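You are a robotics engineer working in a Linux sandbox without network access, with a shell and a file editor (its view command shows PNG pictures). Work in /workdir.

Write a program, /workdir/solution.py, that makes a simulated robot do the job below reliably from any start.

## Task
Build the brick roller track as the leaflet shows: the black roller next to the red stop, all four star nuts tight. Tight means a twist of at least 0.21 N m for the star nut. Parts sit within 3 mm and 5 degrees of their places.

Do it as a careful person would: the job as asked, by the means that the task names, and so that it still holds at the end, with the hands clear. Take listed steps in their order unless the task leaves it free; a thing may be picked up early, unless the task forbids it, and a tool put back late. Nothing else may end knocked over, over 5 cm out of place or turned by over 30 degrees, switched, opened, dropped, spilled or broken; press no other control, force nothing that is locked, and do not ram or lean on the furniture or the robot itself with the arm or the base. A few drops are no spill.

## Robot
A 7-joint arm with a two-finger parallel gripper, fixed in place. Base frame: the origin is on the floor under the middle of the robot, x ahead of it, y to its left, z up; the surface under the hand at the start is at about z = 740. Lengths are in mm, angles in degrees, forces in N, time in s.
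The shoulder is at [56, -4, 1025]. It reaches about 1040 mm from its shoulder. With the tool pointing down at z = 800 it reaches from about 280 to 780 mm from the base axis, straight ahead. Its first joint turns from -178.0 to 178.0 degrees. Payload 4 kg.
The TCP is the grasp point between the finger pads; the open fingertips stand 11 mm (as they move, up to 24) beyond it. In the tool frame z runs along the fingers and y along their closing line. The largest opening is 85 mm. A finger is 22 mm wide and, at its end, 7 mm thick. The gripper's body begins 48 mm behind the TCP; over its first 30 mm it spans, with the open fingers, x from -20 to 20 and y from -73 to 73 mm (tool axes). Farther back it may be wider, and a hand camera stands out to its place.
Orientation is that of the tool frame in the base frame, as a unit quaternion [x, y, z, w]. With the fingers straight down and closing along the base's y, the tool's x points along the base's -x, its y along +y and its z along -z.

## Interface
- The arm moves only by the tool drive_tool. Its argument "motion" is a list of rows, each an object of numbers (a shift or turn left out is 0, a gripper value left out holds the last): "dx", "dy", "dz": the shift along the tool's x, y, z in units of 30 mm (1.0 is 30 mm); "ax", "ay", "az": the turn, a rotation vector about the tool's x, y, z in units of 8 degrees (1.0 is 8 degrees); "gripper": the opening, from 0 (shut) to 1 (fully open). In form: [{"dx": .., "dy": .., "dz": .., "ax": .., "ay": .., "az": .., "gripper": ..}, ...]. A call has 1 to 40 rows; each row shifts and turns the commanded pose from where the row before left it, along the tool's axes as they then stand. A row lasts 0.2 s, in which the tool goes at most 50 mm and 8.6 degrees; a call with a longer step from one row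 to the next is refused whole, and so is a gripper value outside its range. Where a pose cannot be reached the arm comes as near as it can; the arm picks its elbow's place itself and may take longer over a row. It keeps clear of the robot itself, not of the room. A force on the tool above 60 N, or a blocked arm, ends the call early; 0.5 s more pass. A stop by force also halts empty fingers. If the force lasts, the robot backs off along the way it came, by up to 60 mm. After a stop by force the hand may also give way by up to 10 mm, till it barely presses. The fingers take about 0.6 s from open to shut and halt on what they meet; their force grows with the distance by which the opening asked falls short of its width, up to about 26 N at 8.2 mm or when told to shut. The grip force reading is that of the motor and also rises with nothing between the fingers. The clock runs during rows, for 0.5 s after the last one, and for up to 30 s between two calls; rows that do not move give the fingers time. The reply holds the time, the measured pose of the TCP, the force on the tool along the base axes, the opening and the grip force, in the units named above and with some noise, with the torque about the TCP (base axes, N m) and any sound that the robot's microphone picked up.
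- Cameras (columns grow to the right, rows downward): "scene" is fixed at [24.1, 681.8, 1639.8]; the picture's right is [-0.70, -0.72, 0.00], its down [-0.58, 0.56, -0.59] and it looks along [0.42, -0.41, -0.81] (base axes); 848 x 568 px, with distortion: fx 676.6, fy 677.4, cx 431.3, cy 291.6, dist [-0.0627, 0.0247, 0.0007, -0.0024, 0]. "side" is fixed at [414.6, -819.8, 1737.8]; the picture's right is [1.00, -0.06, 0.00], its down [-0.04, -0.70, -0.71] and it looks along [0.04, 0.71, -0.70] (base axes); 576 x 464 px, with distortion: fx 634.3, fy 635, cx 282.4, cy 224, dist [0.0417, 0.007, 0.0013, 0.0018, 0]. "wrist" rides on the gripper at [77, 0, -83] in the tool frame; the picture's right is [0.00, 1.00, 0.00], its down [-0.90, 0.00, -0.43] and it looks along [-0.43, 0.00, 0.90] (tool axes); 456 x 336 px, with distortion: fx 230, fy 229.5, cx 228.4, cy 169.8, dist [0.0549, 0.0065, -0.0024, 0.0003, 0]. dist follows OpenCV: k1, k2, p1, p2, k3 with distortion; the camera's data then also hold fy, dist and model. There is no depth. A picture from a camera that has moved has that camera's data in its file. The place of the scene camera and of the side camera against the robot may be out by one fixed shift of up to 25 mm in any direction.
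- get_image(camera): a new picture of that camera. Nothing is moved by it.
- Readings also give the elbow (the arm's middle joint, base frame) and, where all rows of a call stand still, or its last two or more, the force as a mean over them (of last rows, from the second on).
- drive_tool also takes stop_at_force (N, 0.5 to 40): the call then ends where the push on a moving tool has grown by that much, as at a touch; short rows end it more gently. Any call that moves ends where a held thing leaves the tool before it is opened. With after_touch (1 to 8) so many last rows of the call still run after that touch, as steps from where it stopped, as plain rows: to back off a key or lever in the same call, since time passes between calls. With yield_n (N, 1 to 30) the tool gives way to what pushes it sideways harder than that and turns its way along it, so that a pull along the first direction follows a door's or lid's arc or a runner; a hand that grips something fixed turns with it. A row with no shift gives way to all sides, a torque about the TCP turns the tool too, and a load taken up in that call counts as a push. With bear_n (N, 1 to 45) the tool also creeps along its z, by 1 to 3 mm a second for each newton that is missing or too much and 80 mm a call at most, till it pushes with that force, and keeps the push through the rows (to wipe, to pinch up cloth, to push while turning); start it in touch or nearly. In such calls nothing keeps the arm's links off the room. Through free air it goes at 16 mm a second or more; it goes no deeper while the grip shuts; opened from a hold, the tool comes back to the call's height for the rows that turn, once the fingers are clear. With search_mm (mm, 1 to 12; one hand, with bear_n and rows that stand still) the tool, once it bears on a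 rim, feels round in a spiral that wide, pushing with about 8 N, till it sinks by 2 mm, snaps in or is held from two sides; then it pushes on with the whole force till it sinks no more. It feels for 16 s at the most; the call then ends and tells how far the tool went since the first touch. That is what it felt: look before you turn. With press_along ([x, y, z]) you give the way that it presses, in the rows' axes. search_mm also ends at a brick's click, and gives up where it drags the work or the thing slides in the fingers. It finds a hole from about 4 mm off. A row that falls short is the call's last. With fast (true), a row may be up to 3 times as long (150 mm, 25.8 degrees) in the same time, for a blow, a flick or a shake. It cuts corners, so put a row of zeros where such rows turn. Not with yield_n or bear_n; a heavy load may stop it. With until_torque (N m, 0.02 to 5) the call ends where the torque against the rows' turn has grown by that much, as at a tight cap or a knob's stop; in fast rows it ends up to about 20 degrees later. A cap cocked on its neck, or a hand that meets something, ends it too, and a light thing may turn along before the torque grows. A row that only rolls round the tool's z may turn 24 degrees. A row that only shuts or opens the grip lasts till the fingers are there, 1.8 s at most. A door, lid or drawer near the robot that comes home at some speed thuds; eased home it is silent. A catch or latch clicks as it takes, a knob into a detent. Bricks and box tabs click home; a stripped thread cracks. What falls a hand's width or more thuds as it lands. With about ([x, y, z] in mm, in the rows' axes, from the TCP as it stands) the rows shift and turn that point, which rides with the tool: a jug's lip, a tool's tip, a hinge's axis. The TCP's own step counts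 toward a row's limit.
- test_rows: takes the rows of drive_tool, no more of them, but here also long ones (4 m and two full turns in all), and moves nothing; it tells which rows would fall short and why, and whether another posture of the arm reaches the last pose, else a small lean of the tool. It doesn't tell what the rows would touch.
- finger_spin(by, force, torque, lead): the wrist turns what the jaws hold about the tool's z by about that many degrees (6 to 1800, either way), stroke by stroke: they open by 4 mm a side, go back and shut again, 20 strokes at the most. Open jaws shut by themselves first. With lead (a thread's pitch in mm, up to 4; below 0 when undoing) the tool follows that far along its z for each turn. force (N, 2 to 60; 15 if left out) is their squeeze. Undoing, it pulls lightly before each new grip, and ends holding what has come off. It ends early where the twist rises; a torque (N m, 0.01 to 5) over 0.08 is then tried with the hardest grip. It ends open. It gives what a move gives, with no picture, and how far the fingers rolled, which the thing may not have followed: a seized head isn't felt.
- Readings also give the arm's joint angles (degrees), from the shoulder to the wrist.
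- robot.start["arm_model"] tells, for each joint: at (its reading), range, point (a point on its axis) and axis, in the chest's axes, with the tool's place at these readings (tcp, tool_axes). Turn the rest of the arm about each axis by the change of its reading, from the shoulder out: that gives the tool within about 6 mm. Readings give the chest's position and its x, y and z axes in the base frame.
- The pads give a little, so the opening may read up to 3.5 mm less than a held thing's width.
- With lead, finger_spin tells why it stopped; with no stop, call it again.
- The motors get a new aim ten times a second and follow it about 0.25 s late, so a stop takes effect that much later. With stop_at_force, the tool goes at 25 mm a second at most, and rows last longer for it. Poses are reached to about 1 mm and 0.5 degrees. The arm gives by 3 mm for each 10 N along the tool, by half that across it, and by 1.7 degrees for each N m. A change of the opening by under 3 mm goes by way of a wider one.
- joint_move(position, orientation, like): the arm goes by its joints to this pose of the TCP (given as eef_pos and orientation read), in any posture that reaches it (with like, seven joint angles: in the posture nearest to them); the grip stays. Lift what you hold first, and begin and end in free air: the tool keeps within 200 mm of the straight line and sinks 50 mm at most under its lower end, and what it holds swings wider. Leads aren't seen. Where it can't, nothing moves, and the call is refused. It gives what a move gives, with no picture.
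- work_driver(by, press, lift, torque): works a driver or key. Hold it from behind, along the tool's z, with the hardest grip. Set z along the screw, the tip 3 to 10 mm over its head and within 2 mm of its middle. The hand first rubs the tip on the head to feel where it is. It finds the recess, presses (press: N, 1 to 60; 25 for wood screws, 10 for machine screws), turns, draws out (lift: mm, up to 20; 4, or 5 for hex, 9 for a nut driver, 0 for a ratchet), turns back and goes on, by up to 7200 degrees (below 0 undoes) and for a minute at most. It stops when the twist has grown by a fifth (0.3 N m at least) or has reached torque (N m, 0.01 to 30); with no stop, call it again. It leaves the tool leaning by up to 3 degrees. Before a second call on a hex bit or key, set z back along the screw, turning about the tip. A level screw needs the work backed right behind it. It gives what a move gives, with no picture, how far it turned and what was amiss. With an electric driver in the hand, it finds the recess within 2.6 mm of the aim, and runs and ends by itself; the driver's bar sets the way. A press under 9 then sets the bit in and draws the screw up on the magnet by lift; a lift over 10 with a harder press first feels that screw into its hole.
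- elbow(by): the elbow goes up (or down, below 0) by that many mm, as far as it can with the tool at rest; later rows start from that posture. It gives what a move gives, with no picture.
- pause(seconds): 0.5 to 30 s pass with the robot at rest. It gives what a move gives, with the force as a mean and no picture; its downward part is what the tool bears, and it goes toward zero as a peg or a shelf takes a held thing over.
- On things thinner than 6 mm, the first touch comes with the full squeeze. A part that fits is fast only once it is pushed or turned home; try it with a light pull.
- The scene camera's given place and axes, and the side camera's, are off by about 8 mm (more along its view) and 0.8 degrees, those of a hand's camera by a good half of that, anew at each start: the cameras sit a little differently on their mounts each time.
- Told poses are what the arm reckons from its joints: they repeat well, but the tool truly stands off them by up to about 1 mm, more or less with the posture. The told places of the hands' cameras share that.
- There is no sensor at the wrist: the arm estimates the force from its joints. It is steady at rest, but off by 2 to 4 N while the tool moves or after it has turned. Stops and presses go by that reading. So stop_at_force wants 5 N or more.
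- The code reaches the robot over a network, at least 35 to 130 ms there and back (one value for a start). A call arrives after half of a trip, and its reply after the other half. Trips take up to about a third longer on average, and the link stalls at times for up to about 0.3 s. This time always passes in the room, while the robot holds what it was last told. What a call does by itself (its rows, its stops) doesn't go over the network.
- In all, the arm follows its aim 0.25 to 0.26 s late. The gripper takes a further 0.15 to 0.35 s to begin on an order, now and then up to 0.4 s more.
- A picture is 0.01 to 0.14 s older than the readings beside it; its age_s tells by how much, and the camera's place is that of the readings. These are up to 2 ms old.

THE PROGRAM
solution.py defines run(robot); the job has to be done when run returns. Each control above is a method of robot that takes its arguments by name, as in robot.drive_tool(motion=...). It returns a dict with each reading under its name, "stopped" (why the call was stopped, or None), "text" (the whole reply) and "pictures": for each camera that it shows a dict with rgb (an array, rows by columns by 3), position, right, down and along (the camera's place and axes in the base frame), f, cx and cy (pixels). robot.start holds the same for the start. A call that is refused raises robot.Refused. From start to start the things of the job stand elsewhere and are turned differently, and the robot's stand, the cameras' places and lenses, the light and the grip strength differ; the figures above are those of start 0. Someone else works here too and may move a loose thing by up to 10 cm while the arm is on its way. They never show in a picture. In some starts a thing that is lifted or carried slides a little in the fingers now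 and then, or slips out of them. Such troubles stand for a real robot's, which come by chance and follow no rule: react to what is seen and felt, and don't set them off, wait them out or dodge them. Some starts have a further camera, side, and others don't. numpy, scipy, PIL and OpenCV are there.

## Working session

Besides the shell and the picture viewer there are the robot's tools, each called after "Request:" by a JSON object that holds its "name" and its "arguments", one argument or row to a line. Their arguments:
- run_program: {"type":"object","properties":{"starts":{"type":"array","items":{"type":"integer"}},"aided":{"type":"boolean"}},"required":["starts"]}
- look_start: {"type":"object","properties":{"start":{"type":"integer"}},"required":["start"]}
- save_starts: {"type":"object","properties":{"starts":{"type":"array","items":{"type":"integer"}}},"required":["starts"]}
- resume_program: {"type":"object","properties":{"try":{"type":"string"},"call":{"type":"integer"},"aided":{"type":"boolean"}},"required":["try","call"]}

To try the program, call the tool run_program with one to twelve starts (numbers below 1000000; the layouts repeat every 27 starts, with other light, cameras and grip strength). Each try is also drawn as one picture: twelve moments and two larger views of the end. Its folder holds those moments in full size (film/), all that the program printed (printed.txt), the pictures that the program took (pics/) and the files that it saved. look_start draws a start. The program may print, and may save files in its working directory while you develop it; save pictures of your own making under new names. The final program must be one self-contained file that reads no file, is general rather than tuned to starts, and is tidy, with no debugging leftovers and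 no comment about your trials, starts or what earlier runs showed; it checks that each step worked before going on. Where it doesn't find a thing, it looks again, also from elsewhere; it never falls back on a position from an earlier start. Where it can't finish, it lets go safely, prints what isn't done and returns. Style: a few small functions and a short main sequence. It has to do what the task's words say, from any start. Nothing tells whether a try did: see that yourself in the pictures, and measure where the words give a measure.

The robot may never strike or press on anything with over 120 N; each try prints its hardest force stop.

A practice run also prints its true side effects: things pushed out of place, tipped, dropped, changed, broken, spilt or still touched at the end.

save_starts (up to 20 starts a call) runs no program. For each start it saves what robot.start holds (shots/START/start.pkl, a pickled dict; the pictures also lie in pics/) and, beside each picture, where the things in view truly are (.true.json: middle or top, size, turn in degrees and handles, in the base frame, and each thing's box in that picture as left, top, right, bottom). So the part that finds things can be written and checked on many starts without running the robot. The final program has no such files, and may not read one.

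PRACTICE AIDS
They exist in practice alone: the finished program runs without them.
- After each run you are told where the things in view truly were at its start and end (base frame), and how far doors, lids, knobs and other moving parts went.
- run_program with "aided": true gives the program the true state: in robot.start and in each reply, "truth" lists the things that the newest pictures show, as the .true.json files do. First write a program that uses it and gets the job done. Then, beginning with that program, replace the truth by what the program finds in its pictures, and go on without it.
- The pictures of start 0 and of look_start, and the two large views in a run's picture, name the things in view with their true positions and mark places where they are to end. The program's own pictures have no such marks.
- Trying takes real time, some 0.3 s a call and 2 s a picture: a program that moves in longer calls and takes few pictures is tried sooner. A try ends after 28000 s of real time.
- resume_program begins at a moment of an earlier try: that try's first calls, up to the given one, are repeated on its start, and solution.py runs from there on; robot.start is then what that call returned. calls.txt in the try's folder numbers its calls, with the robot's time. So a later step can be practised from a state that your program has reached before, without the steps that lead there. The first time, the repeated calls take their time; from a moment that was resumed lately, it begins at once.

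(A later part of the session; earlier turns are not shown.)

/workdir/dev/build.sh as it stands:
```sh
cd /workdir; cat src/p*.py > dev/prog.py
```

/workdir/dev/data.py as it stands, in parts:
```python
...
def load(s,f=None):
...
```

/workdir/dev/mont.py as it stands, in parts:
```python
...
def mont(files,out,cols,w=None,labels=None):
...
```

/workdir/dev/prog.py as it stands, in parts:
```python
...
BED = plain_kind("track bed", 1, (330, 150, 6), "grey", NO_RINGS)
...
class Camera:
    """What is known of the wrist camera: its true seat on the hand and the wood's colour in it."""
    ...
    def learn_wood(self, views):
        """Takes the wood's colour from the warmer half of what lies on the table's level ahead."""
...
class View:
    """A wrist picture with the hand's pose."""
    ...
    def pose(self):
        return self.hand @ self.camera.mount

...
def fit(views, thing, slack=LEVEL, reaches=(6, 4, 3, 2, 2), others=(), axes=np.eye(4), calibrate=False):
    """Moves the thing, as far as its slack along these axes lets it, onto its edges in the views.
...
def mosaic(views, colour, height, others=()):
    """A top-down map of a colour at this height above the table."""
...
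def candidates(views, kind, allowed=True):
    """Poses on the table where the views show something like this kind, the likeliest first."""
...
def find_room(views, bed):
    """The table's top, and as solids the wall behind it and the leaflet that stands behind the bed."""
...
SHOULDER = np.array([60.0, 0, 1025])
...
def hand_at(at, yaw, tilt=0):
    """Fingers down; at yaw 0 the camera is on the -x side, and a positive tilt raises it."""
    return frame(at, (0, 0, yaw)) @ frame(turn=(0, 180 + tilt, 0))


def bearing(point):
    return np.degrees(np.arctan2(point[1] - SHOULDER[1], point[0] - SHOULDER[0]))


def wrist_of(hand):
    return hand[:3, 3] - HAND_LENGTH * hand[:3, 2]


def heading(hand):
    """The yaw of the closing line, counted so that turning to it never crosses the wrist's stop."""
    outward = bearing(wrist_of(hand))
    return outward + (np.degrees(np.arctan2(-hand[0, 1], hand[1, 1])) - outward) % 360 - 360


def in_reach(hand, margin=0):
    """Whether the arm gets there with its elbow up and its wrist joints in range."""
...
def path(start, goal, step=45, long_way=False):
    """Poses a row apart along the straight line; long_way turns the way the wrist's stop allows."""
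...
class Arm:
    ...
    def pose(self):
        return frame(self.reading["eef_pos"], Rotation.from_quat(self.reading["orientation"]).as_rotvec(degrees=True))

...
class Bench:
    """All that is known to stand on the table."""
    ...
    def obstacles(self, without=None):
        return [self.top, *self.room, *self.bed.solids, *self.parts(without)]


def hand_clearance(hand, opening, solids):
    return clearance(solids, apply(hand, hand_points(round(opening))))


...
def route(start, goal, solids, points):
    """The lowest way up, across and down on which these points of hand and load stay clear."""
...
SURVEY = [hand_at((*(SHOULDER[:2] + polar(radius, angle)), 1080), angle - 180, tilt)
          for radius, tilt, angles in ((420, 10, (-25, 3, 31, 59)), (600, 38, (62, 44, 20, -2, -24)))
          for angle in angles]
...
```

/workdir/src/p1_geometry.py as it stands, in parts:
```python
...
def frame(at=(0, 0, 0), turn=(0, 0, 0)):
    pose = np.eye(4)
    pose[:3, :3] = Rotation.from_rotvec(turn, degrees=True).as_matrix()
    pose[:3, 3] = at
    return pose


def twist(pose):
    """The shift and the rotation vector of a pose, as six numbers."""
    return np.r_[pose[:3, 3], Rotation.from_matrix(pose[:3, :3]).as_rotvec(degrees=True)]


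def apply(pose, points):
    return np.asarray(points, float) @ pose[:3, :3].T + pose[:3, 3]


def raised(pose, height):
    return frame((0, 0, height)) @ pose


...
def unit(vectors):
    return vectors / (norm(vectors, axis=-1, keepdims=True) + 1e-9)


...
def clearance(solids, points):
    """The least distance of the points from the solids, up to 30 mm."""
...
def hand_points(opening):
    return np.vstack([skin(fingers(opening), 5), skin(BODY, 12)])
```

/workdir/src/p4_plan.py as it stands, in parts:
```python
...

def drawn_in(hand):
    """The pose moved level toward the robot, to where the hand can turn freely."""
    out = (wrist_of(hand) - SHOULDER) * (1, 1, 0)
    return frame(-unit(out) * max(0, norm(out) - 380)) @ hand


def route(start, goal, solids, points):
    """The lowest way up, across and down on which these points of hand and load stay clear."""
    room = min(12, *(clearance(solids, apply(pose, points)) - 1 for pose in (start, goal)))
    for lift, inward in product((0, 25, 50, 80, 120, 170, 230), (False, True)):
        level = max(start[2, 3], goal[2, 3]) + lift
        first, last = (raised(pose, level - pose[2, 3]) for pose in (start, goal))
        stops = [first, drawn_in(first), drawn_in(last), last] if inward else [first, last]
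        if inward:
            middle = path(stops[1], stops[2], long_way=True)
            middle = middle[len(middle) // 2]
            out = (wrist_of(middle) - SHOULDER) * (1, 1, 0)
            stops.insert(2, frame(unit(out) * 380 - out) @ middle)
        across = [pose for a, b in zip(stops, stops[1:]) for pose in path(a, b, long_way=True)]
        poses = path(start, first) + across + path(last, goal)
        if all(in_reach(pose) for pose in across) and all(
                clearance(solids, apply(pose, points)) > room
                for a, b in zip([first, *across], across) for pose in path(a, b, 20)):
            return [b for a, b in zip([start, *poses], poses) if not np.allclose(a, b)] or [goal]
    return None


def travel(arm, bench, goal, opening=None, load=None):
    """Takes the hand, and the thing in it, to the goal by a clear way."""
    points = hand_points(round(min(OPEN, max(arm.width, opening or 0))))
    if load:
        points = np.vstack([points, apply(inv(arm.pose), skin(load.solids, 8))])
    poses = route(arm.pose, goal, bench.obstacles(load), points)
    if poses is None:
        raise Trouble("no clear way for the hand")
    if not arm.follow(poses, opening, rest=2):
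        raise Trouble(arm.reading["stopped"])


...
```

```bash
cd /workdir; cat src/p5_work.py; cat dev/harness.py
```

```text
# ------------------------------------------------------------------ looking round

LOOK = 70  # height of the close look over a grasp
SURVEY = [hand_at((*(SHOULDER[:2] + polar(radius, angle)), 1080), angle - 180, tilt)
          for radius, tilt, angles in ((420, 10, (-25, 3, 31, 59)), (600, 38, (62, 44, 20, -2, -24)))
          for angle in angles]


def survey(arm):
    """Pictures of the whole table from above all that stands on it."""
    views = []
    arm.go(raised(arm.pose, max(0, 1080 - arm.pose[2, 3])), opening=OPEN)
    for pose in SURVEY:
        arm.follow(path(arm.pose, pose, long_way=True), rest=2)
        views.append(arm.look())
    return views


def nearest(views, thing, count=4):
    return sorted(views, key=lambda view: apart(view.pose, thing.pose))[:count]


def open_table(bench):
    """Which cells of the map are on the table and not behind the leaflet."""
    points = np.dstack([GRID, np.full(GRID.shape[:2], TABLE)])
    leaflet = bench.room[1]
    behind = Solid(leaflet.pose @ frame((200, 0, 0)), leaflet.half + (200, 0, 100), 0)
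    return (distance(bench.top, points - 20 * UP) < 0) & (distance(behind, points) > 0)


def spot(views, bench, kind, known):
    """The best-fitting part of this kind in the views that is none of the known solids."""
    for score, thing in candidates(views, kind, open_table(bench)):
        if score < 0.4:
            return
        if clearance(known, thing.pose[None, :3, 3]) < 3:
            continue
        if kind is ROLLER:
            thing.pose = raised(thing.pose, 3)
        if kind is NUT:
            tries = [Thing(NUT, thing.pose @ frame(turn=(0, 0, yaw))) for yaw in (0, 20, 40)]
            thing = max(tries, key=lambda t: fit(nearest(views, t), t, reaches=(3, 2)))
        if fit(nearest(views, thing), thing, reaches=(4, 3, 2, 2)) > 0.5:
            known += thing.solids
            yield thing


def brightness(views, thing):
    points = apply(thing.pose, [[(x, y, 14) for x in range(-40, 41, 10)] for y in (-6, 0, 6)])
    seen = np.concatenate([sample(v.colour("light"), v.pixels(points))[sample(v.unhidden(), v.pixels(points)) > 0.9]
                           for v in views])
    return np.mean(seen)


def take_stock(views, bench):
    """Finds the parts that are not yet in their places."""
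    known = bench.bed.solids + bench.built()
    bench.loose = []
    for kind in KINDS:
        wanted = kind.count - sum(part.kind is kind for part in bench.seated)
        bench.loose += [thing for _, thing in zip(range(wanted), spot(views, bench, kind, known))]
    rollers = [thing for thing in bench.loose if thing.kind is ROLLER]
    if rollers and not any(part.black for part in bench.seated):
        min(rollers, key=lambda roller: brightness(views, roller)).black = True


def explore(arm):
    """Finds the bed, corrects the camera's seat on it, and finds the room and the parts."""
    arm.go(raised(arm.pose, max(0, 1100 - arm.pose[2, 3])), opening=OPEN)
    arm.raise_elbow(hand_at((450, 0, 1080), -180, 10))
    views = survey(arm)
    arm.camera.learn_wood(views)
    _, bed = next(candidates(views, BED))
    if bed.pose[1, 0] > 0:
        bed.pose = bed.pose @ frame(turn=(0, 0, 180))
    fit(views, bed, reaches=(8, 6, 4))
    bench = Bench(bed, *find_room(views, bed))
    close = []
    for at, yaw, tilt in (((-30, -50, 200), -180, 30), ((30, -40, 200), 0, 30), ((60, -70, 170), 0, 40),
                          ((0, -110, 220), -90, 25), ((0, -80, 210), -90, 5)):
        travel(arm, bench, bed.pose @ hand_at(at, yaw, tilt))
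        close.append(arm.look())
    if fit(views + close, bed, reaches=(8, 6, 4, 3, 2, 2, 2), calibrate=True) < 0.7:
        raise Trouble("the track bed was not found")
    bench.top, bench.room = find_room(views, bed)
    take_stock(views + close, bench)
    rollers = [thing.pose[:3, 3] for thing in bench.loose if thing.kind is ROLLER]
    x, y, _ = np.mean(rollers, 0)
    bench.room += [box((x + side, y, TABLE + 10), (8, 260, 20)) for side in (60, -60)]
    return bench


# ------------------------------------------------------------------ taking and placing

def look_closely(arm, bench, thing, reaches):
    """Corrects where the thing lies from one picture; trouble if it is not about there."""
    before = thing.pose
    agreement = fit([arm.look()], thing, reaches=reaches, others=bench.parts(thing))
    if agreement < 0.45 or apart(before, thing.pose) > 12:
        thing.pose = before
        raise Trouble(f"the {thing.kind.name} is not where it was seen")


def pick(arm, bench, thing, grasp):
    """Takes the thing and returns its pose in the hand."""
    hand, opening = hand_for(thing, grasp)
    travel(arm, bench, raised(hand, LOOK), opening)
    look_closely(arm, bench, thing, (10, 6, 4, 3, 2))
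    arm.go(raised(hand_for(thing, grasp)[0], 30), rest=2)
    look_closely(arm, bench, thing, (6, 4, 3, 2))
    hand = hand_for(thing, grasp)[0]
    arm.settle(raised(hand, 30))
    if not arm.go(hand, 15, stop_at_force=12):
        raise Trouble(f"the fingers met something over the {thing.kind.name}")
    arm.settle(hand)
    look_closely(arm, bench, thing, (4, 3, 2))
    arm.grip(0)
    if abs(arm.width - grasp.width + 1) > 3:
        raise Trouble(f"the {thing.kind.name} is not between the fingers")
    hold = inv(grasp.hand)
    if not grasp.swing:
        hold[[0, 2], 3] = (inv(arm.pose) @ thing.pose)[[0, 2], 3]
    return hold


IN_HAND = (1, 0.3, 1, 0.2, 1, 0.3)


def see_hold(view, thing, hold):
    """The thing's pose in the hand as the picture shows it."""
    thing.pose = view.hand @ hold
    agreement = fit([view], thing, IN_HAND, (8, 5, 3, 2), axes=view.hand)
    return inv(view.hand) @ thing.pose


def line_up(arm, bench, thing, hold, seat, lift):
    """Brings the held thing over its seat, by pictures that show both it and the bed."""
    for _ in range(5):
        view = arm.look()
        hold = see_hold(view, thing, hold)
        fit([view], bench.bed, (1.5, 1.5, 0, 0, 0, 0.5), (5, 3, 2), bench.parts())
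        goal = raised(bench.bed.pose @ seat, lift)
        ends = np.array([(1, 0, 0), (-1, 0, 0)]) * (thing.kind.size[0] / 2 - 9)
        if norm((apply(goal, ends) - apply(thing.pose, ends)) * (1, 1, 0.4), axis=1).max() < 0.5:
            break
        arm.go(goal @ inv(hold) @ inv(view.hand) @ arm.pose, rest=2)
    return hold


def entry_height(kind, seat):
    """How far over its seat a part is just clear of the studs, pins or slots that take it."""
    if kind is STOP:
        return 22
    if kind is ROLLER:
        return 14
    return STUD_TOP - 3 - seat[2, 3] + kind.size[2] / 2


def insert(arm, bench, thing, hold, seat):
    """Lowers the held thing onto its seat and returns its pose in the hand."""
    entry = entry_height(thing.kind, seat)
    for _ in range(5):
        hold = line_up(arm, bench, thing, hold, seat, entry + 5)
        above = arm.pose
        arm.go(raised(above, -entry - 6.5), 15, stop_at_force=15)
        hold = see_hold(arm.look(), thing, hold)
        if abs(twist(inv(bench.bed.pose @ seat) @ thing.pose)[2]) < 2:
            return hold
        arm.go(above, 15, rest=2)
    raise Trouble(f"the {thing.kind.name} does not go onto its seat")


def draw_bed_forward(arm, bench, thing):
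    """Slides the bed by the plate on it away from the leaflet, as far as the rack and the parts allow."""
    around = bench.room[2:] + bench.parts(thing)
    points = skin(bench.bed.solids[:1] + thing.solids, 5)
    shift = 0
    while shift < 30 and clearance(around, points - (shift + 1, 0, 0)) > 4:
        shift += 1
    arm.go(frame((-shift, 0, 0)) @ arm.pose, 4, rest=2)
    arm.settle(arm.pose)
    bench.bed.pose = frame((-shift, 0, 0)) @ bench.bed.pose
    fit([arm.look()], bench.bed, reaches=(10, 6, 4, 2), others=bench.parts())


def let_go(arm, width, lift):
    arm.grip(width + 8)
    arm.go(raised(arm.pose, lift))


def mount(arm, bench, kind, seat, black=False):
    things = [t for t in bench.loose if t.kind is kind and t.black == black]
    thing = min(things, key=lambda t: norm(t.pose[:3, 3] - SHOULDER))
    lift = entry_height(kind, seat) + 10
    found = plan(bench, thing, grasps(thing, [thing.pose[2, :3]], range(0, 61, 5)), alike(kind, bench.bed.pose @ seat), lift)
    if not found:
        raise Trouble("no grasp")
    grasp, goal = found
    seat = inv(bench.bed.pose) @ goal
    hold = pick(arm, bench, thing, grasp)
    arm.go(raised(arm.pose, 40), 15, rest=2)
    hold = see_hold(arm.look(), thing, hold)
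    travel(arm, bench, raised(goal, lift) @ inv(hold), load=thing)
    hold = insert(arm, bench, thing, hold, seat)
    if not bench.seated:
        draw_bed_forward(arm, bench, thing)
    let_go(arm, grasp.width, lift)
    bench.loose.remove(thing)
    bench.seated.append(Thing(kind, seat, black))


def steps():
    """The leaflet's steps: each part's kind and its seat in the bed's frame."""
    sides = (-62, 62)
    yield from ((PLATE, frame((0, y, 23))) for y in sides)
    yield STOP, frame((PIN_LINE, 0, 38), (0, 0, 90))
    yield from ((ROLLER, frame((x, 0, 33), (0, 0, 90))) for x in SLOTS)
    yield from ((KEEPER, frame((0, y, 48))) for y in sides)
    yield from ((SPACER, frame((x, y, 63))) for x, y in STUDS)
    yield from ((RAIL, frame((0, y, 80))) for y in sides)


def run(robot):
    arm = Arm(robot)
    bench = explore(arm)
    for kind, seat in steps():
        mount(arm, bench, kind, seat, kind is ROLLER and seat[0, 3] == SLOTS[0])
import sys,pickle,traceback,time,functools
import numpy as np, cv2
import prog
from prog import *
np.set_printoptions(precision=2,suppress=True,linewidth=250)
LOG=open('log.txt','w'); REC=[]; S={}
def log(*a): print(*a,file=LOG,flush=True)
def things(r):
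    t=r.get('truth'); return (t['things'] if isinstance(t,dict) else t) if t else []
def yaw(p): return np.degrees(np.arctan2(p[1,0],p[0,0]))
class Spy:
    def __init__(s,robot): s.r=robot; s.start=robot.start; s.Refused=robot.Refused; s.n=0; s.last=robot.start; s.npic=0
    def __getattr__(s,name):
        f=getattr(s.r,name)
        def g(**kw):
            s.n+=1
            try: r=f(**kw)
            except s.Refused as e: log('  #%d %s REFUSED %s'%(s.n,name,e)); raise
            if name=='get_image':
                s.npic+=1; S['truth']=things(r)
                REC.append(dict(n=s.n,pic=r['pictures'][kw['camera']],width=s.last['width'],truth=S['truth'],step=S.get('step')))
            elif 'eef_pos' in r:
                s.last=r
                log('  #%d %s t%.0f %s F%s T%s w%.1f j%s %s %s'%(s.n,len(kw.get('motion',[])) or name,r['time'],r['eef_pos'],r['wrist_force'],r['ft_torque'],r['width'],np.round(r['joint angles']).astype(int).tolist(),{k:v for k,v in kw.items() if k not in('motion','position','orientation','like')} or '',(r['stopped'] or '')[:160]))
            return r
        return g
def wrap(name,before=None,after=None):
    if not hasattr(prog,name): return
    f=getattr(prog,name)
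    @functools.wraps(f)
    def g(*a,**k):
        t=time.process_time(); ctx=before(*a,**k) if before else None
        try: r=f(*a,**k)
        except Trouble as e:
            log('TROUBLE in',name,e); raise
        if after: after(r,ctx,time.process_time()-t,*a,**k)
        return r
    setattr(prog,name,g)
def fit_after(r,p0,dt,views,thing,*a,**k):
    if len(views)>1 and not k.get('calibrate'): return
    ax=k.get('axes',np.eye(4)).copy(); ax[:3,3]=p0[:3,3]
    d=twist(inv(ax)@thing.pose@inv(p0)@ax)
    log('    fit',thing.kind.name,'hand' if 'axes' in k else '','q%.2f'%r,'d',d,'at',thing.pose[:3,3],'%.2f'%yaw(thing.pose))
    if REC: REC[-1].setdefault('fits',[]).append((thing.kind.name,thing.pose.copy(),p0,r))
wrap('fit',lambda views,thing,*a,**k:thing.pose.copy(),fit_after)
def plan_after(r,c,dt,bench,thing,*a,**k):
    if r:
        h=thing.pose@r[0].hand; g=r[1]@r[0].hand
        log('  plan %.1fs'%dt,thing.kind.name,thing.pose[:3,3],'cost %.0f tilt %.0f/%.0f swing %d head %.0f/%.0f'%(r[0].cost,np.degrees(np.arcsin(h[2,0])),np.degrees(np.arcsin(g[2,0])),r[0].swing,heading(h),heading(g)),'hold',inv(r[0].hand)[:3,3])
    else: log('  plan %.1fs NONE'%dt,thing.kind.name,thing.pose[:3,3])
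wrap('plan',None,plan_after)
def mount_before(arm,bench,kind,seat,*a,**k):
    S['step']=(kind.name,seat[:2,3].tolist()); S['bench']=bench; S['arm']=arm
    S.setdefault('states',{})[S['spy'].n]=pickle.dumps((arm.camera,bench.bed.pose,bench.top,bench.room,[(t.kind.name,t.pose,t.black) for t in bench.loose],[(t.kind.name,t.pose,t.black) for t in bench.seated]))
    log('STEP',S['spy'].n,kind.name,seat[:3,3])
wrap('mount',mount_before)
def stock_after(r,c,dt,views,bench,*a,**k):
    log('STOCK %.1fs'%dt,[(t.kind.name[-4:],*t.pose[:3,3].round().astype(int).tolist(),round(yaw(t.pose)))+(('B',) if t.black else ()) for t in bench.loose])
wrap('take_stock',None,stock_after)
for n in('pick','insert','travel','line_up','look_closely'): wrap(n)
KN={k.name:k for k in KINDS+(BED,)}
def restore(arm,run,n):
    st=pickle.load(open(f'/workdir/runs/{run}/rec.pkl','rb'))['states'][n]
    arm.camera,bp,top,room,loose,seated=pickle.loads(st)
    b=Bench(Thing(BED,bp),top,room); b.loose=[Thing(KN[n],p,k) for n,p,k in loose]; b.seated=[Thing(KN[n],p,k) for n,p,k in seated]
    return b
def main(robot,f=None):
    spy=S['spy']=Spy(robot); t=time.process_time()
    try: (f or prog.run)(spy)
    except Exception:
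        log(traceback.format_exc()); print(S.get('step'),traceback.format_exc()[-500:])
    finally:
        pickle.dump(dict(rec=REC,states=S.get('states'),camera=S['arm'].camera if 'arm' in S else None),open('rec.pkl','wb'))
        print('cpu %.0f'%(time.process_time()-t))
```

```bash
cd /workdir; cat dev/data.py; cat dev/t10.py; cat dev/mont.py; ls runs/012_start0 runs/012_start0/*/ | head -50; python3 -c "
import json;d=json.load(open('shots/0/pics/000_scene.true.json')) if __import__('os').path.exists('shots/0/pics/000_scene.true.json') else None
print(json.dumps(d)[:2500])"; ls shots/0 shots/0/pics
```

```text
from prog import *
import pickle,prog
np.set_printoptions(precision=2,suppress=True,linewidth=200)
def load(s,f=None):
    L=pickle.load(open(f or f'/workdir/data/survey{s}.pkl','rb'))
    cam=Camera(dict(L[0]['read'],pictures={'wrist':L[0]['pic']}))
    V={}
    for l in L:
        if l.get('cam')=='wrist': V.setdefault(l['tag'],[]).append(View(cam,l['pic'],l['read']['width']))
    cam.learn_wood(V['survey'])
    tr=[l for l in L if l.get('tag')=='scene']
    tr=tr[0]['truth'] if tr else None; tr=tr['things'] if isinstance(tr,dict) else tr
    return cam,V,tr
def draw(view,things,k=2,reach=None):
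    im=cv2.resize(view.rgb[:,:,::-1],None,fx=k,fy=k,interpolation=cv2.INTER_CUBIC)
    def dot(u,c): cv2.circle(im,tuple(np.round(((u+.5)*k-.5)*8).astype(int).tolist()),5,c,-1,cv2.LINE_AA,3)
    for t in things:
        e=find_edges(view,t,view.unhidden(),reach or 2)
        for u,o in zip(view.pixels(e[:,:3]),e[:,6]): dot(u,(0,255,0) if abs(o)<1 else (0,0,255))
    return im
def yaw(p): return np.degrees(np.arctan2(p[1,0],p[0,0]))
NAMES={'slotted side plate':PLATE,'keeper bar':KEEPER,'guide rail':RAIL,'steel roller':ROLLER,'brake roller':ROLLER,'end stop':STOP,'spacer':SPACER,'track bed':BED}
from data import *
import time,sys,itertools
P=np.dstack([GRID,GRID[...,0]*0+TABLE])
for s in map(int,sys.argv[1:]):
    cam,V,tr=load(s); S=V['survey']; t0=time.time()
    sc,bed=next(candidates(S,BED))
    fit(S,bed,reaches=(8,6,4)); fit(S+V['calib'],bed,reaches=(8,6,4,3,2,2,2),calibrate=True)
    top,room=find_room(S,bed)
    allowed=(distance(top,P-(0,0,20))<-3)&(distance(room[1]._replace(half=room[1].half+(100,0,0),pose=room[1].pose@frame((100,0,0))),P+(0,0,5))>5)
    known=[bed]; out=[]
    for k in KINDS:
        o=[]
        for sc,t in itertools.islice(candidates(S,k,allowed),60):
            if clearance([x for q in known for x in q.solids],t.pose[None,:3,3])<6: continue
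            if k is ROLLER: t.pose[2,3]+=3
            near=sorted(S,key=lambda v:apart(v.pose,t.pose))[:4]
            q=fit(near,t,reaches=(4,3,2,2))
            e=min([norm(t.pose[:2,3]-x['centre'][:2]) for x in tr if NAMES[x['name']] is k]+[99])
            o.append('%d/%d%s'%(sc*100,q*100,'(%.1f)'%e if e<20 else ''))
            if len(o)<=k.count: known.append(t)
            else: break
        out.append(k.name.split()[-1][:3]+' '+' '.join(o[:k.count])+' ['+' '.join(o[k.count:])+']')
    print(s,' '.join(out))
import cv2,numpy as np,sys,glob,os
def mont(files,out,cols,w=None,labels=None):
    ims=[cv2.imread(f) if isinstance(f,str) else f for f in files]
    w=w or ims[0].shape[1]
    h=int(ims[0].shape[0]*w/ims[0].shape[1])
    o=[]
    for i,im in enumerate(ims):
        im=cv2.resize(im,(w,h),interpolation=cv2.INTER_AREA if im.shape[1]>w else cv2.INTER_CUBIC)
        if labels: cv2.putText(im,str(labels[i]),(5,20),0,0.7,(0,255,0),2)
        o.append(im)
    while len(o)%cols:o.append(np.zeros_like(o[0]))
    cv2.imwrite(out,np.vstack([np.hstack(o[i:i+cols]) for i in range(0,len(o),cols)]))
runs/012_start0:
calls.txt
film
film.png
log.txt
pics
printed.txt
rec.pkl
solution.py

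runs/012_start0/film/:
00_0s.png
01_0s.png
02_9s.png
03_9s.png
04_15s.png
05_15s.png
06_22s.png
07_22s.png
08_28s.png
09_28s.png
10_28s.png
11_28s.png

runs/012_start0/pics/:
000_scene.json
000_scene.png
000_side.json
000_side.png
000_wrist.json
000_wrist.png
006_wrist.json
006_wrist.png
008_wrist.json
008_wrist.png
011_wrist.json
011_wrist.png
013_wrist.json
013_wrist.png
015_wrist.json
015_wrist.png
018_wrist.json
018_wrist.png
020_wrist.json
020_wrist.png
022_wrist.json
022_wrist.png
025_wrist.json
025_wrist.png
{"time_s": 0.0, "things": [{"name": "track bed", "centre": [578.0, 250.0, 791.0], "size": [330.0, 150.0, 103.0], "yaw": -90.0, "tilt": 0, "foot_top_z": [740.0, 843.0], "box": [270, 171, 480, 363]}, {"name": "slotted side plate", "centre": [518.0, 489.0, 760.0], "size": [300.0, 16.0, 40.0], "yaw": -1.0, "tilt": 0, "foot_top_z": [740.0, 780.0], "box": [219, 308, 352, 463]}, {"name": "keeper bar", "centre": [545.0, 537.0, 745.0], "size": [300.0, 16.0, 10.0], "yaw": -2.0, "tilt": 0, "foot_top_z": [740.0, 750.0], "box": [188, 326, 311, 473]}, {"name": "guide rail", "centre": [519.0, 590.0, 747.0], "size": [300.0, 18.0, 14.0], "yaw": 0.0, "tilt": 0, "foot_top_z": [740.0, 754.0], "box": [163, 356, 295, 511]}, {"name": "slotted side plate", "centre": [494.0, 35.0, 760.0], "size": [300.0, 16.0, 40.0], "yaw": -2.0, "tilt": 0, "foot_top_z": [740.0, 780.0], "box": [442, 172, 576, 292]}, {"name": "keeper bar", "centre": [491.0, -34.0, 745.0], "size": [300.0, 16.0, 10.0], "yaw": -3.0, "tilt": 0, "foot_top_z": [740.0, 750.0], "box": [470, 166, 598, 270]}, {"name": "guide rail", "centre": [541.0, -90.0, 747.0], "size": [300.0, 18.0, 14.0], "yaw": -3.0, "tilt": 0, "foot_top_z": [740.0, 754.0], "box": [472, 137, 596, 237]}, {"name": "steel roller", "centre": [405.0, 251.0, 759.0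], "size": [32.0, 134.0, 32.0], "yaw": -90.0, "tilt": 9, "foot_top_z": [741.0, 777.0], "box": [421, 307, 485, 364]}, {"name": "steel roller", "centre": [405.0, 199.0, 759.0], "size": [32.0, 134.0, 32.0], "yaw": -90.0, "tilt": 9, "foot_top_z": [741.0, 777.0], "box": [444, 288, 509, 344]}, {"name": "steel roller", "centre": [405.0, 147.0, 759.0], "size": [32.0, 134.0, 32.0], "yaw": -90.0, "tilt": 9, "foot_top_z": [741.0, 777.0], "box": [467, 270, 531, 324]}, {"name": "steel roller", "centre": [405.0, 354.0, 759.0], "size": [32.0, 134.0, 32.0], "yaw": -90.0, "tilt": 9, "foot_top_z": [741.0, 777.0], "box": [371, 345, 436, 408]}, {"name": "brake roller", "centre": [405.0, 303.0, 759.0], "size": [32.0, 134.0, 32.0], "yaw": -90.0, "tilt": 9, "foot_top_z": [741.0, 777.0], "box": [396, 326, 460, 386]}, {"name": "end stop", "centre": [438.0, 91.0, 775.0], "size": [16.0, 84.0, 70.0], "yaw": -101.0, "tilt": 0, "foot_top_z": [740.0, 810.0], "box": [487, 228, 530, 292]}, {"name": "spacer", "centre": [719.0, 633.0, 750.0], "size": [18.0, 18.0, 20.0], "yaw": -98.0, "tilt": 0, "foot_top_z": [740.0, 760.0], "box": [118, 348, 135, 365]}, {"name": "spacer", "centre": [334.0, 89.0, 750.0], "size": [18.0, 18.0, 20.0], "ya
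shots/0:
pics
start.pkl

shots/0/pics:
000_scene.json
000_scene.png
000_scene.true.json
000_side.json
000_side.png
000_side.true.json
000_wrist.json
000_wrist.png
000_wrist.true.json
```

View /workdir/start0/pics/000_scene.png

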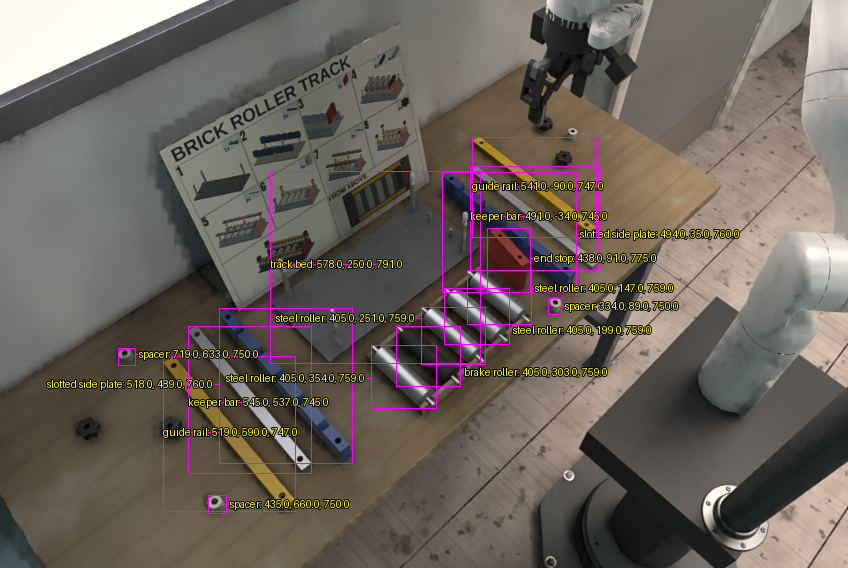

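```bash
cd /workdir/dev; cat > t11.py <<'E'
from data import *
R=pickle.load(open('../runs/012_start0/rec.pkl','rb'))['rec']
st=pickle.load(open('../shots/0/start.pkl','rb'))
cam=Camera(st); V=[View(cam,r['pic'],85) for r in R]
cam.learn_wood(V)
_,bed=next(candidates(V,BED))
if bed.pose[1,0]>0: bed.pose=bed.pose@frame(turn=(0,0,180))
print(fit(V,bed,reaches=(8,6,4)),twist(bed.pose))
b=Bench(bed,*find_room(V,bed))
for s in [b.top]+b.room: print(twist(s.pose),s.half)
print([in_reach(p) for p in SURVEY],[heading(p) for p in SURVEY])
for at, yaw_, tilt in (((-30, -50, 200), -180, 30), ((30, -40, 200), 0, 30), ((60, -70, 170), 0, 40),((0, -110, 220), -90, 25), ((0, -80, 210), -90, 5)):
    g=bed.pose@hand_at(at,yaw_,tilt); print(g[:3,3],heading(g),bearing(wrist_of(g)),norm(wrist_of(g)-SHOULDER),in_reach(g),hand_clearance(g,85,b.obstacles()), route(SURVEY[-1],g,b.obstacles(),hand_points(85)) is not None)
m=mosaic(V,'wood',0); cv2.imwrite('a.png',(m[::-1,::-1]*255).astype(np.uint8))
from mont import mont
mont([v.rgb[:,:,::-1] for v in V],'b.png',3)
E
python3 t11.py
```

```text
0.8023668639053254 [581.78 248.51 743.    -0.    -0.   -90.34]
[551. 248. 715.   0.   0.   0.] [249. 620.  25.]
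[ 850.    248.51 1300.      0.      0.      0.  ] [  50. 1500.  600.]
[735.76 291.   880.05   0.    16.     0.  ] [ 15. 253. 155.]
[np.True_, np.True_, np.True_, np.True_, np.True_, np.True_, np.True_, np.True_, np.True_] [np.float64(-204.99999999999997), np.float64(-177.0), np.float64(-149.0), np.float64(-121.0), np.float64(-118.0), np.float64(-136.0), np.float64(-160.0), np.float64(-181.99999999999997), np.float64(-203.99999999999997)]
[531.96 278.8  943.  ] -270.33624205631907 42.516024106553246 667.9647711531445 True 30.0 False
[541.61 218.74 943.  ] -90.33624205631912 7.583144907681363 519.4003354189887 True 30.0 True
[511.43 188.92 913.  ] -90.33624205631912 -1.27486287848868 467.42556417086047 True 30.0 True
[471.79 249.15 963.  ] -180.3362420563191 41.65107282454121 434.92207537622954 True 30.0 True
[501.78 248.98 953.  ] -180.3362420563191 30.989006420003587 538.5018327483399 True 30.0 True
```

View /workdir/dev/b.png

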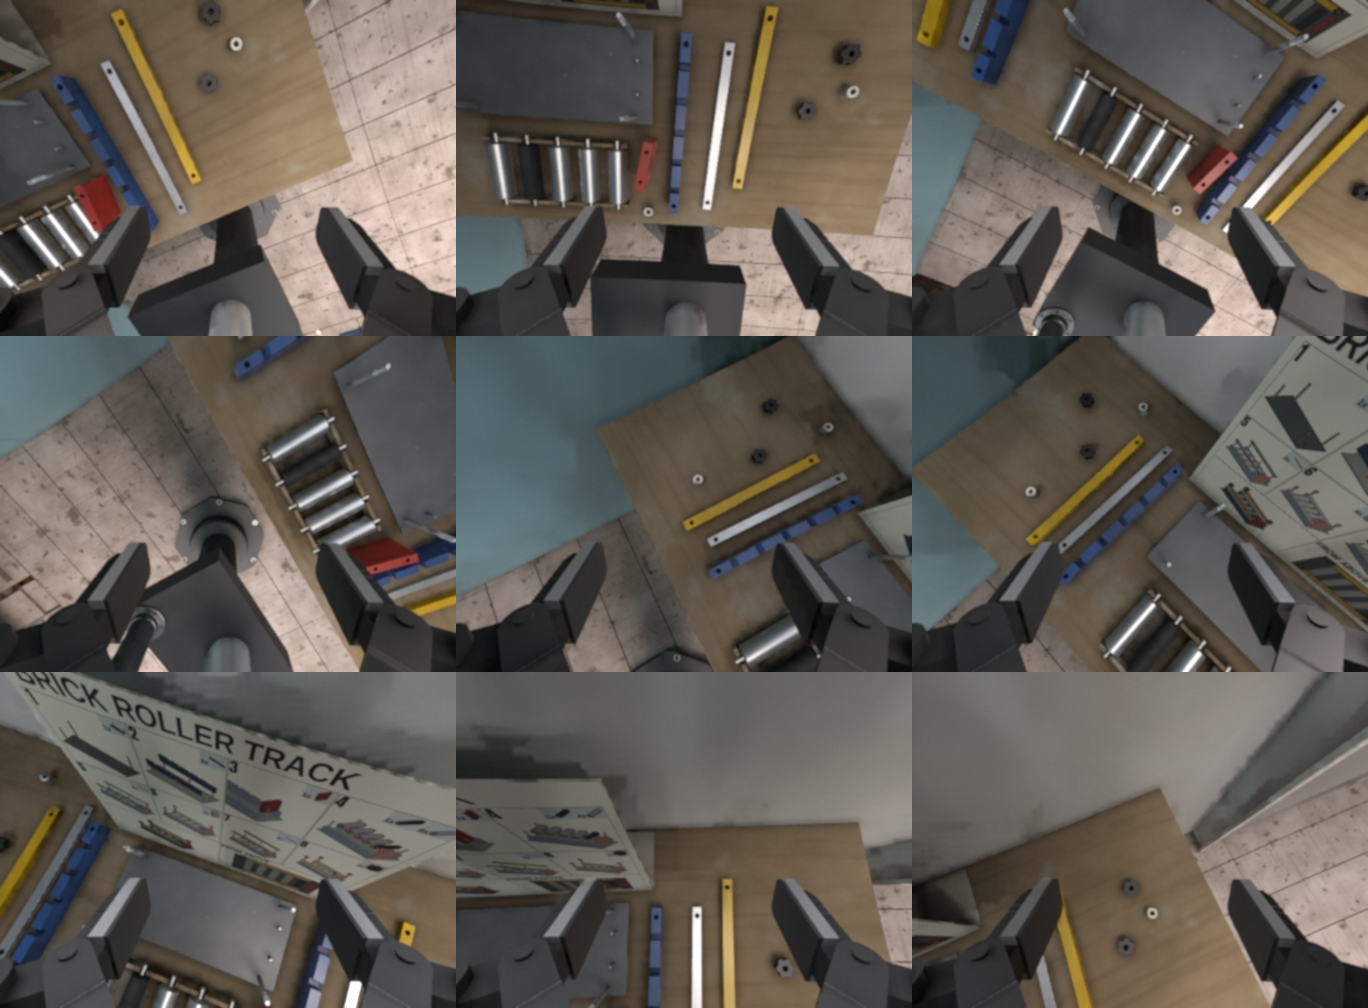

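```bash
cd /workdir; python3 - <<'E'
import re
p='src/p4_plan.py'; s=open(p).read()
old=s[s.index('def route('):s.index('def travel(')]
new='''def route(start, goal, solids, points):
    """A way up, across and down on which these points of hand and load stay clear, over the studs if it can."""
    room = min(12, *(clearance(solids, apply(pose, points)) - 1 for pose in (start, goal)))
    for level, inward in product((860, 900, 950, 1010, 825, 790, 0), (False, True)):
        first, last = (raised(pose, max(0, level - apply(pose, points)[:, 2].min())) for pose in (start, goal))
        stops = [first, last]
        if inward:
            middle = path(drawn_in(first), drawn_in(last), long_way=True)
            stops[1:1] = drawn_in(first), drawn_in(middle[len(middle) // 2], always=True), drawn_in(last)
        across = [pose for a, b in zip(stops, stops[1:]) for pose in path(a, b, long_way=True)]
        if all(in_reach(pose) for pose in across) and all(
                clearance(solids, apply(pose, points)) > room
                for a, b in zip([first, *across], across) for pose in path(a, b, 20)):
            poses = path(start, first) + across + path(last, goal)
            return [b for a, b in zip([start, *poses], poses) if not np.allclose(a, b)] or [goal]
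    return None


'''
s=s.replace(old,new)
old=s[s.index('def drawn_in('):s.index('def route(')]
new='''def drawn_in(hand, always=False):
    """The pose moved level to where the hand can turn freely: toward the robot, or with always also away."""
    out = (wrist_of(hand) - SHOULDER) * (1, 1, 0)
    return frame(unit(out) * 380 - out) @ hand if always or norm(out) > 380 else hand


'''
s=s.replace(old,new)
open(p,'w').write(s)
E
sh dev/build.sh; cd dev; python3 t11.py | tail -5
```

```text
[531.96 278.8  943.  ] -270.33624205631907 42.516024106553246 667.9647711531445 True 30.0 True
[541.61 218.74 943.  ] -90.33624205631912 7.583144907681363 519.4003354189887 True 30.0 True
[511.43 188.92 913.  ] -90.33624205631912 -1.27486287848868 467.42556417086047 True 30.0 True
[471.79 249.15 963.  ] -180.3362420563191 41.65107282454121 434.92207537622954 True 30.0 True
[501.78 248.98 953.  ] -180.3362420563191 30.989006420003587 538.5018327483399 True 30.0 True
```

Request:
{"name": "run_program", "arguments": {
  "starts": [0],
  "aided": true
}}

```text
start 0: the program ran to its end; ended at 142 s after 109 calls; force stops 0; side effects: none; picture: runs/013_start0/film.png
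truly, at the start (base frame, mm): track bed middle [578.0, 250.0, 791.0], turned -90.0 degrees; slotted side plate middle [518.0, 489.0, 760.0], turned -1.0 degrees; keeper bar middle [545.0, 537.0, 745.0], turned -2.0 degrees; guide rail middle [519.0, 590.0, 747.0], turned 0.0 degrees; slotted side plate middle [494.0, 35.0, 760.0], turned -2.0 degrees; keeper bar middle [491.0, -34.0, 745.0], turned -3.0 degrees; guide rail middle [541.0, -90.0, 747.0], turned -3.0 degrees; steel roller middle [405.0, 251.0, 759.0], turned -90.0 degrees; steel roller middle [405.0, 199.0, 759.0], turned -90.0 degrees; steel roller middle [405.0, 147.0, 759.0], turned -90.0 degrees; steel roller middle [405.0, 354.0, 759.0], turned -90.0 degrees; brake roller middle [405.0, 303.0, 759.0], turned -90.0 degrees; end stop middle [438.0, 91.0, 775.0], turned -101.0 degrees; spacer middle [719.0, 633.0, 750.0], turned -98.0 degrees; spacer middle [334.0, 89.0, 750.0], turned 170.0 degrees; spacer middle [435.0, 660.0, 750.0], turned 53.0 degrees
truly, at the end (base frame, mm): track bed middle [569.0, 251.0, 791.0], turned -89.0 degrees; slotted side plate middle [518.0, 489.0, 760.0], turned -1.0 degrees; keeper bar middle [545.0, 537.0, 745.0], turned -2.0 degrees; guide rail middle [519.0, 590.0, 747.0], turned 0.0 degrees; slotted side plate middle [507.0, 250.0, 768.0], turned 91.0 degrees; keeper bar middle [491.0, -34.0, 745.0], turned -3.0 degrees; guide rail middle [541.0, -90.0, 747.0], turned -3.0 degrees; steel roller middle [405.0, 251.0, 759.0], turned -90.0 degrees; steel roller middle [405.0, 199.0, 759.0], turned -90.0 degrees; steel roller middle [405.0, 147.0, 759.0], turned -90.0 degrees; steel roller middle [405.0, 354.0, 759.0], turned -90.0 degrees; brake roller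 middle [405.0, 303.0, 759.0], turned -90.0 degrees; end stop middle [438.0, 91.0, 775.0], turned -101.0 degrees; spacer middle [719.0, 633.0, 750.0], turned -98.0 degrees; spacer middle [334.0, 89.0, 750.0], turned 170.0 degrees; spacer middle [435.0, 660.0, 750.0], turned 53.0 degrees
('side plate', [0.0, -62.0]) ^^^^^^^^^^^^^^^^^^^^^^^^^^^^^^^^^^^^^^^^^^^^
  File "/workdir/dev/harness.py", line 33, in g
    try: r=f(*a,**k)
           ~^^^^^^^^
  File "/workdir/dev/prog.py", line 921, in mount
    hold = insert(arm, bench, thing, hold, seat)
  File "/workdir/dev/harness.py", line 33, in g
    try: r=f(*a,**k)
           ~^^^^^^^^
  File "/workdir/dev/prog.py", line 887, in insert
    raise Trouble(f"the {thing.kind.name} does not go onto its seat")
prog.Trouble: the side plate does not go onto its seat

cpu 16
```

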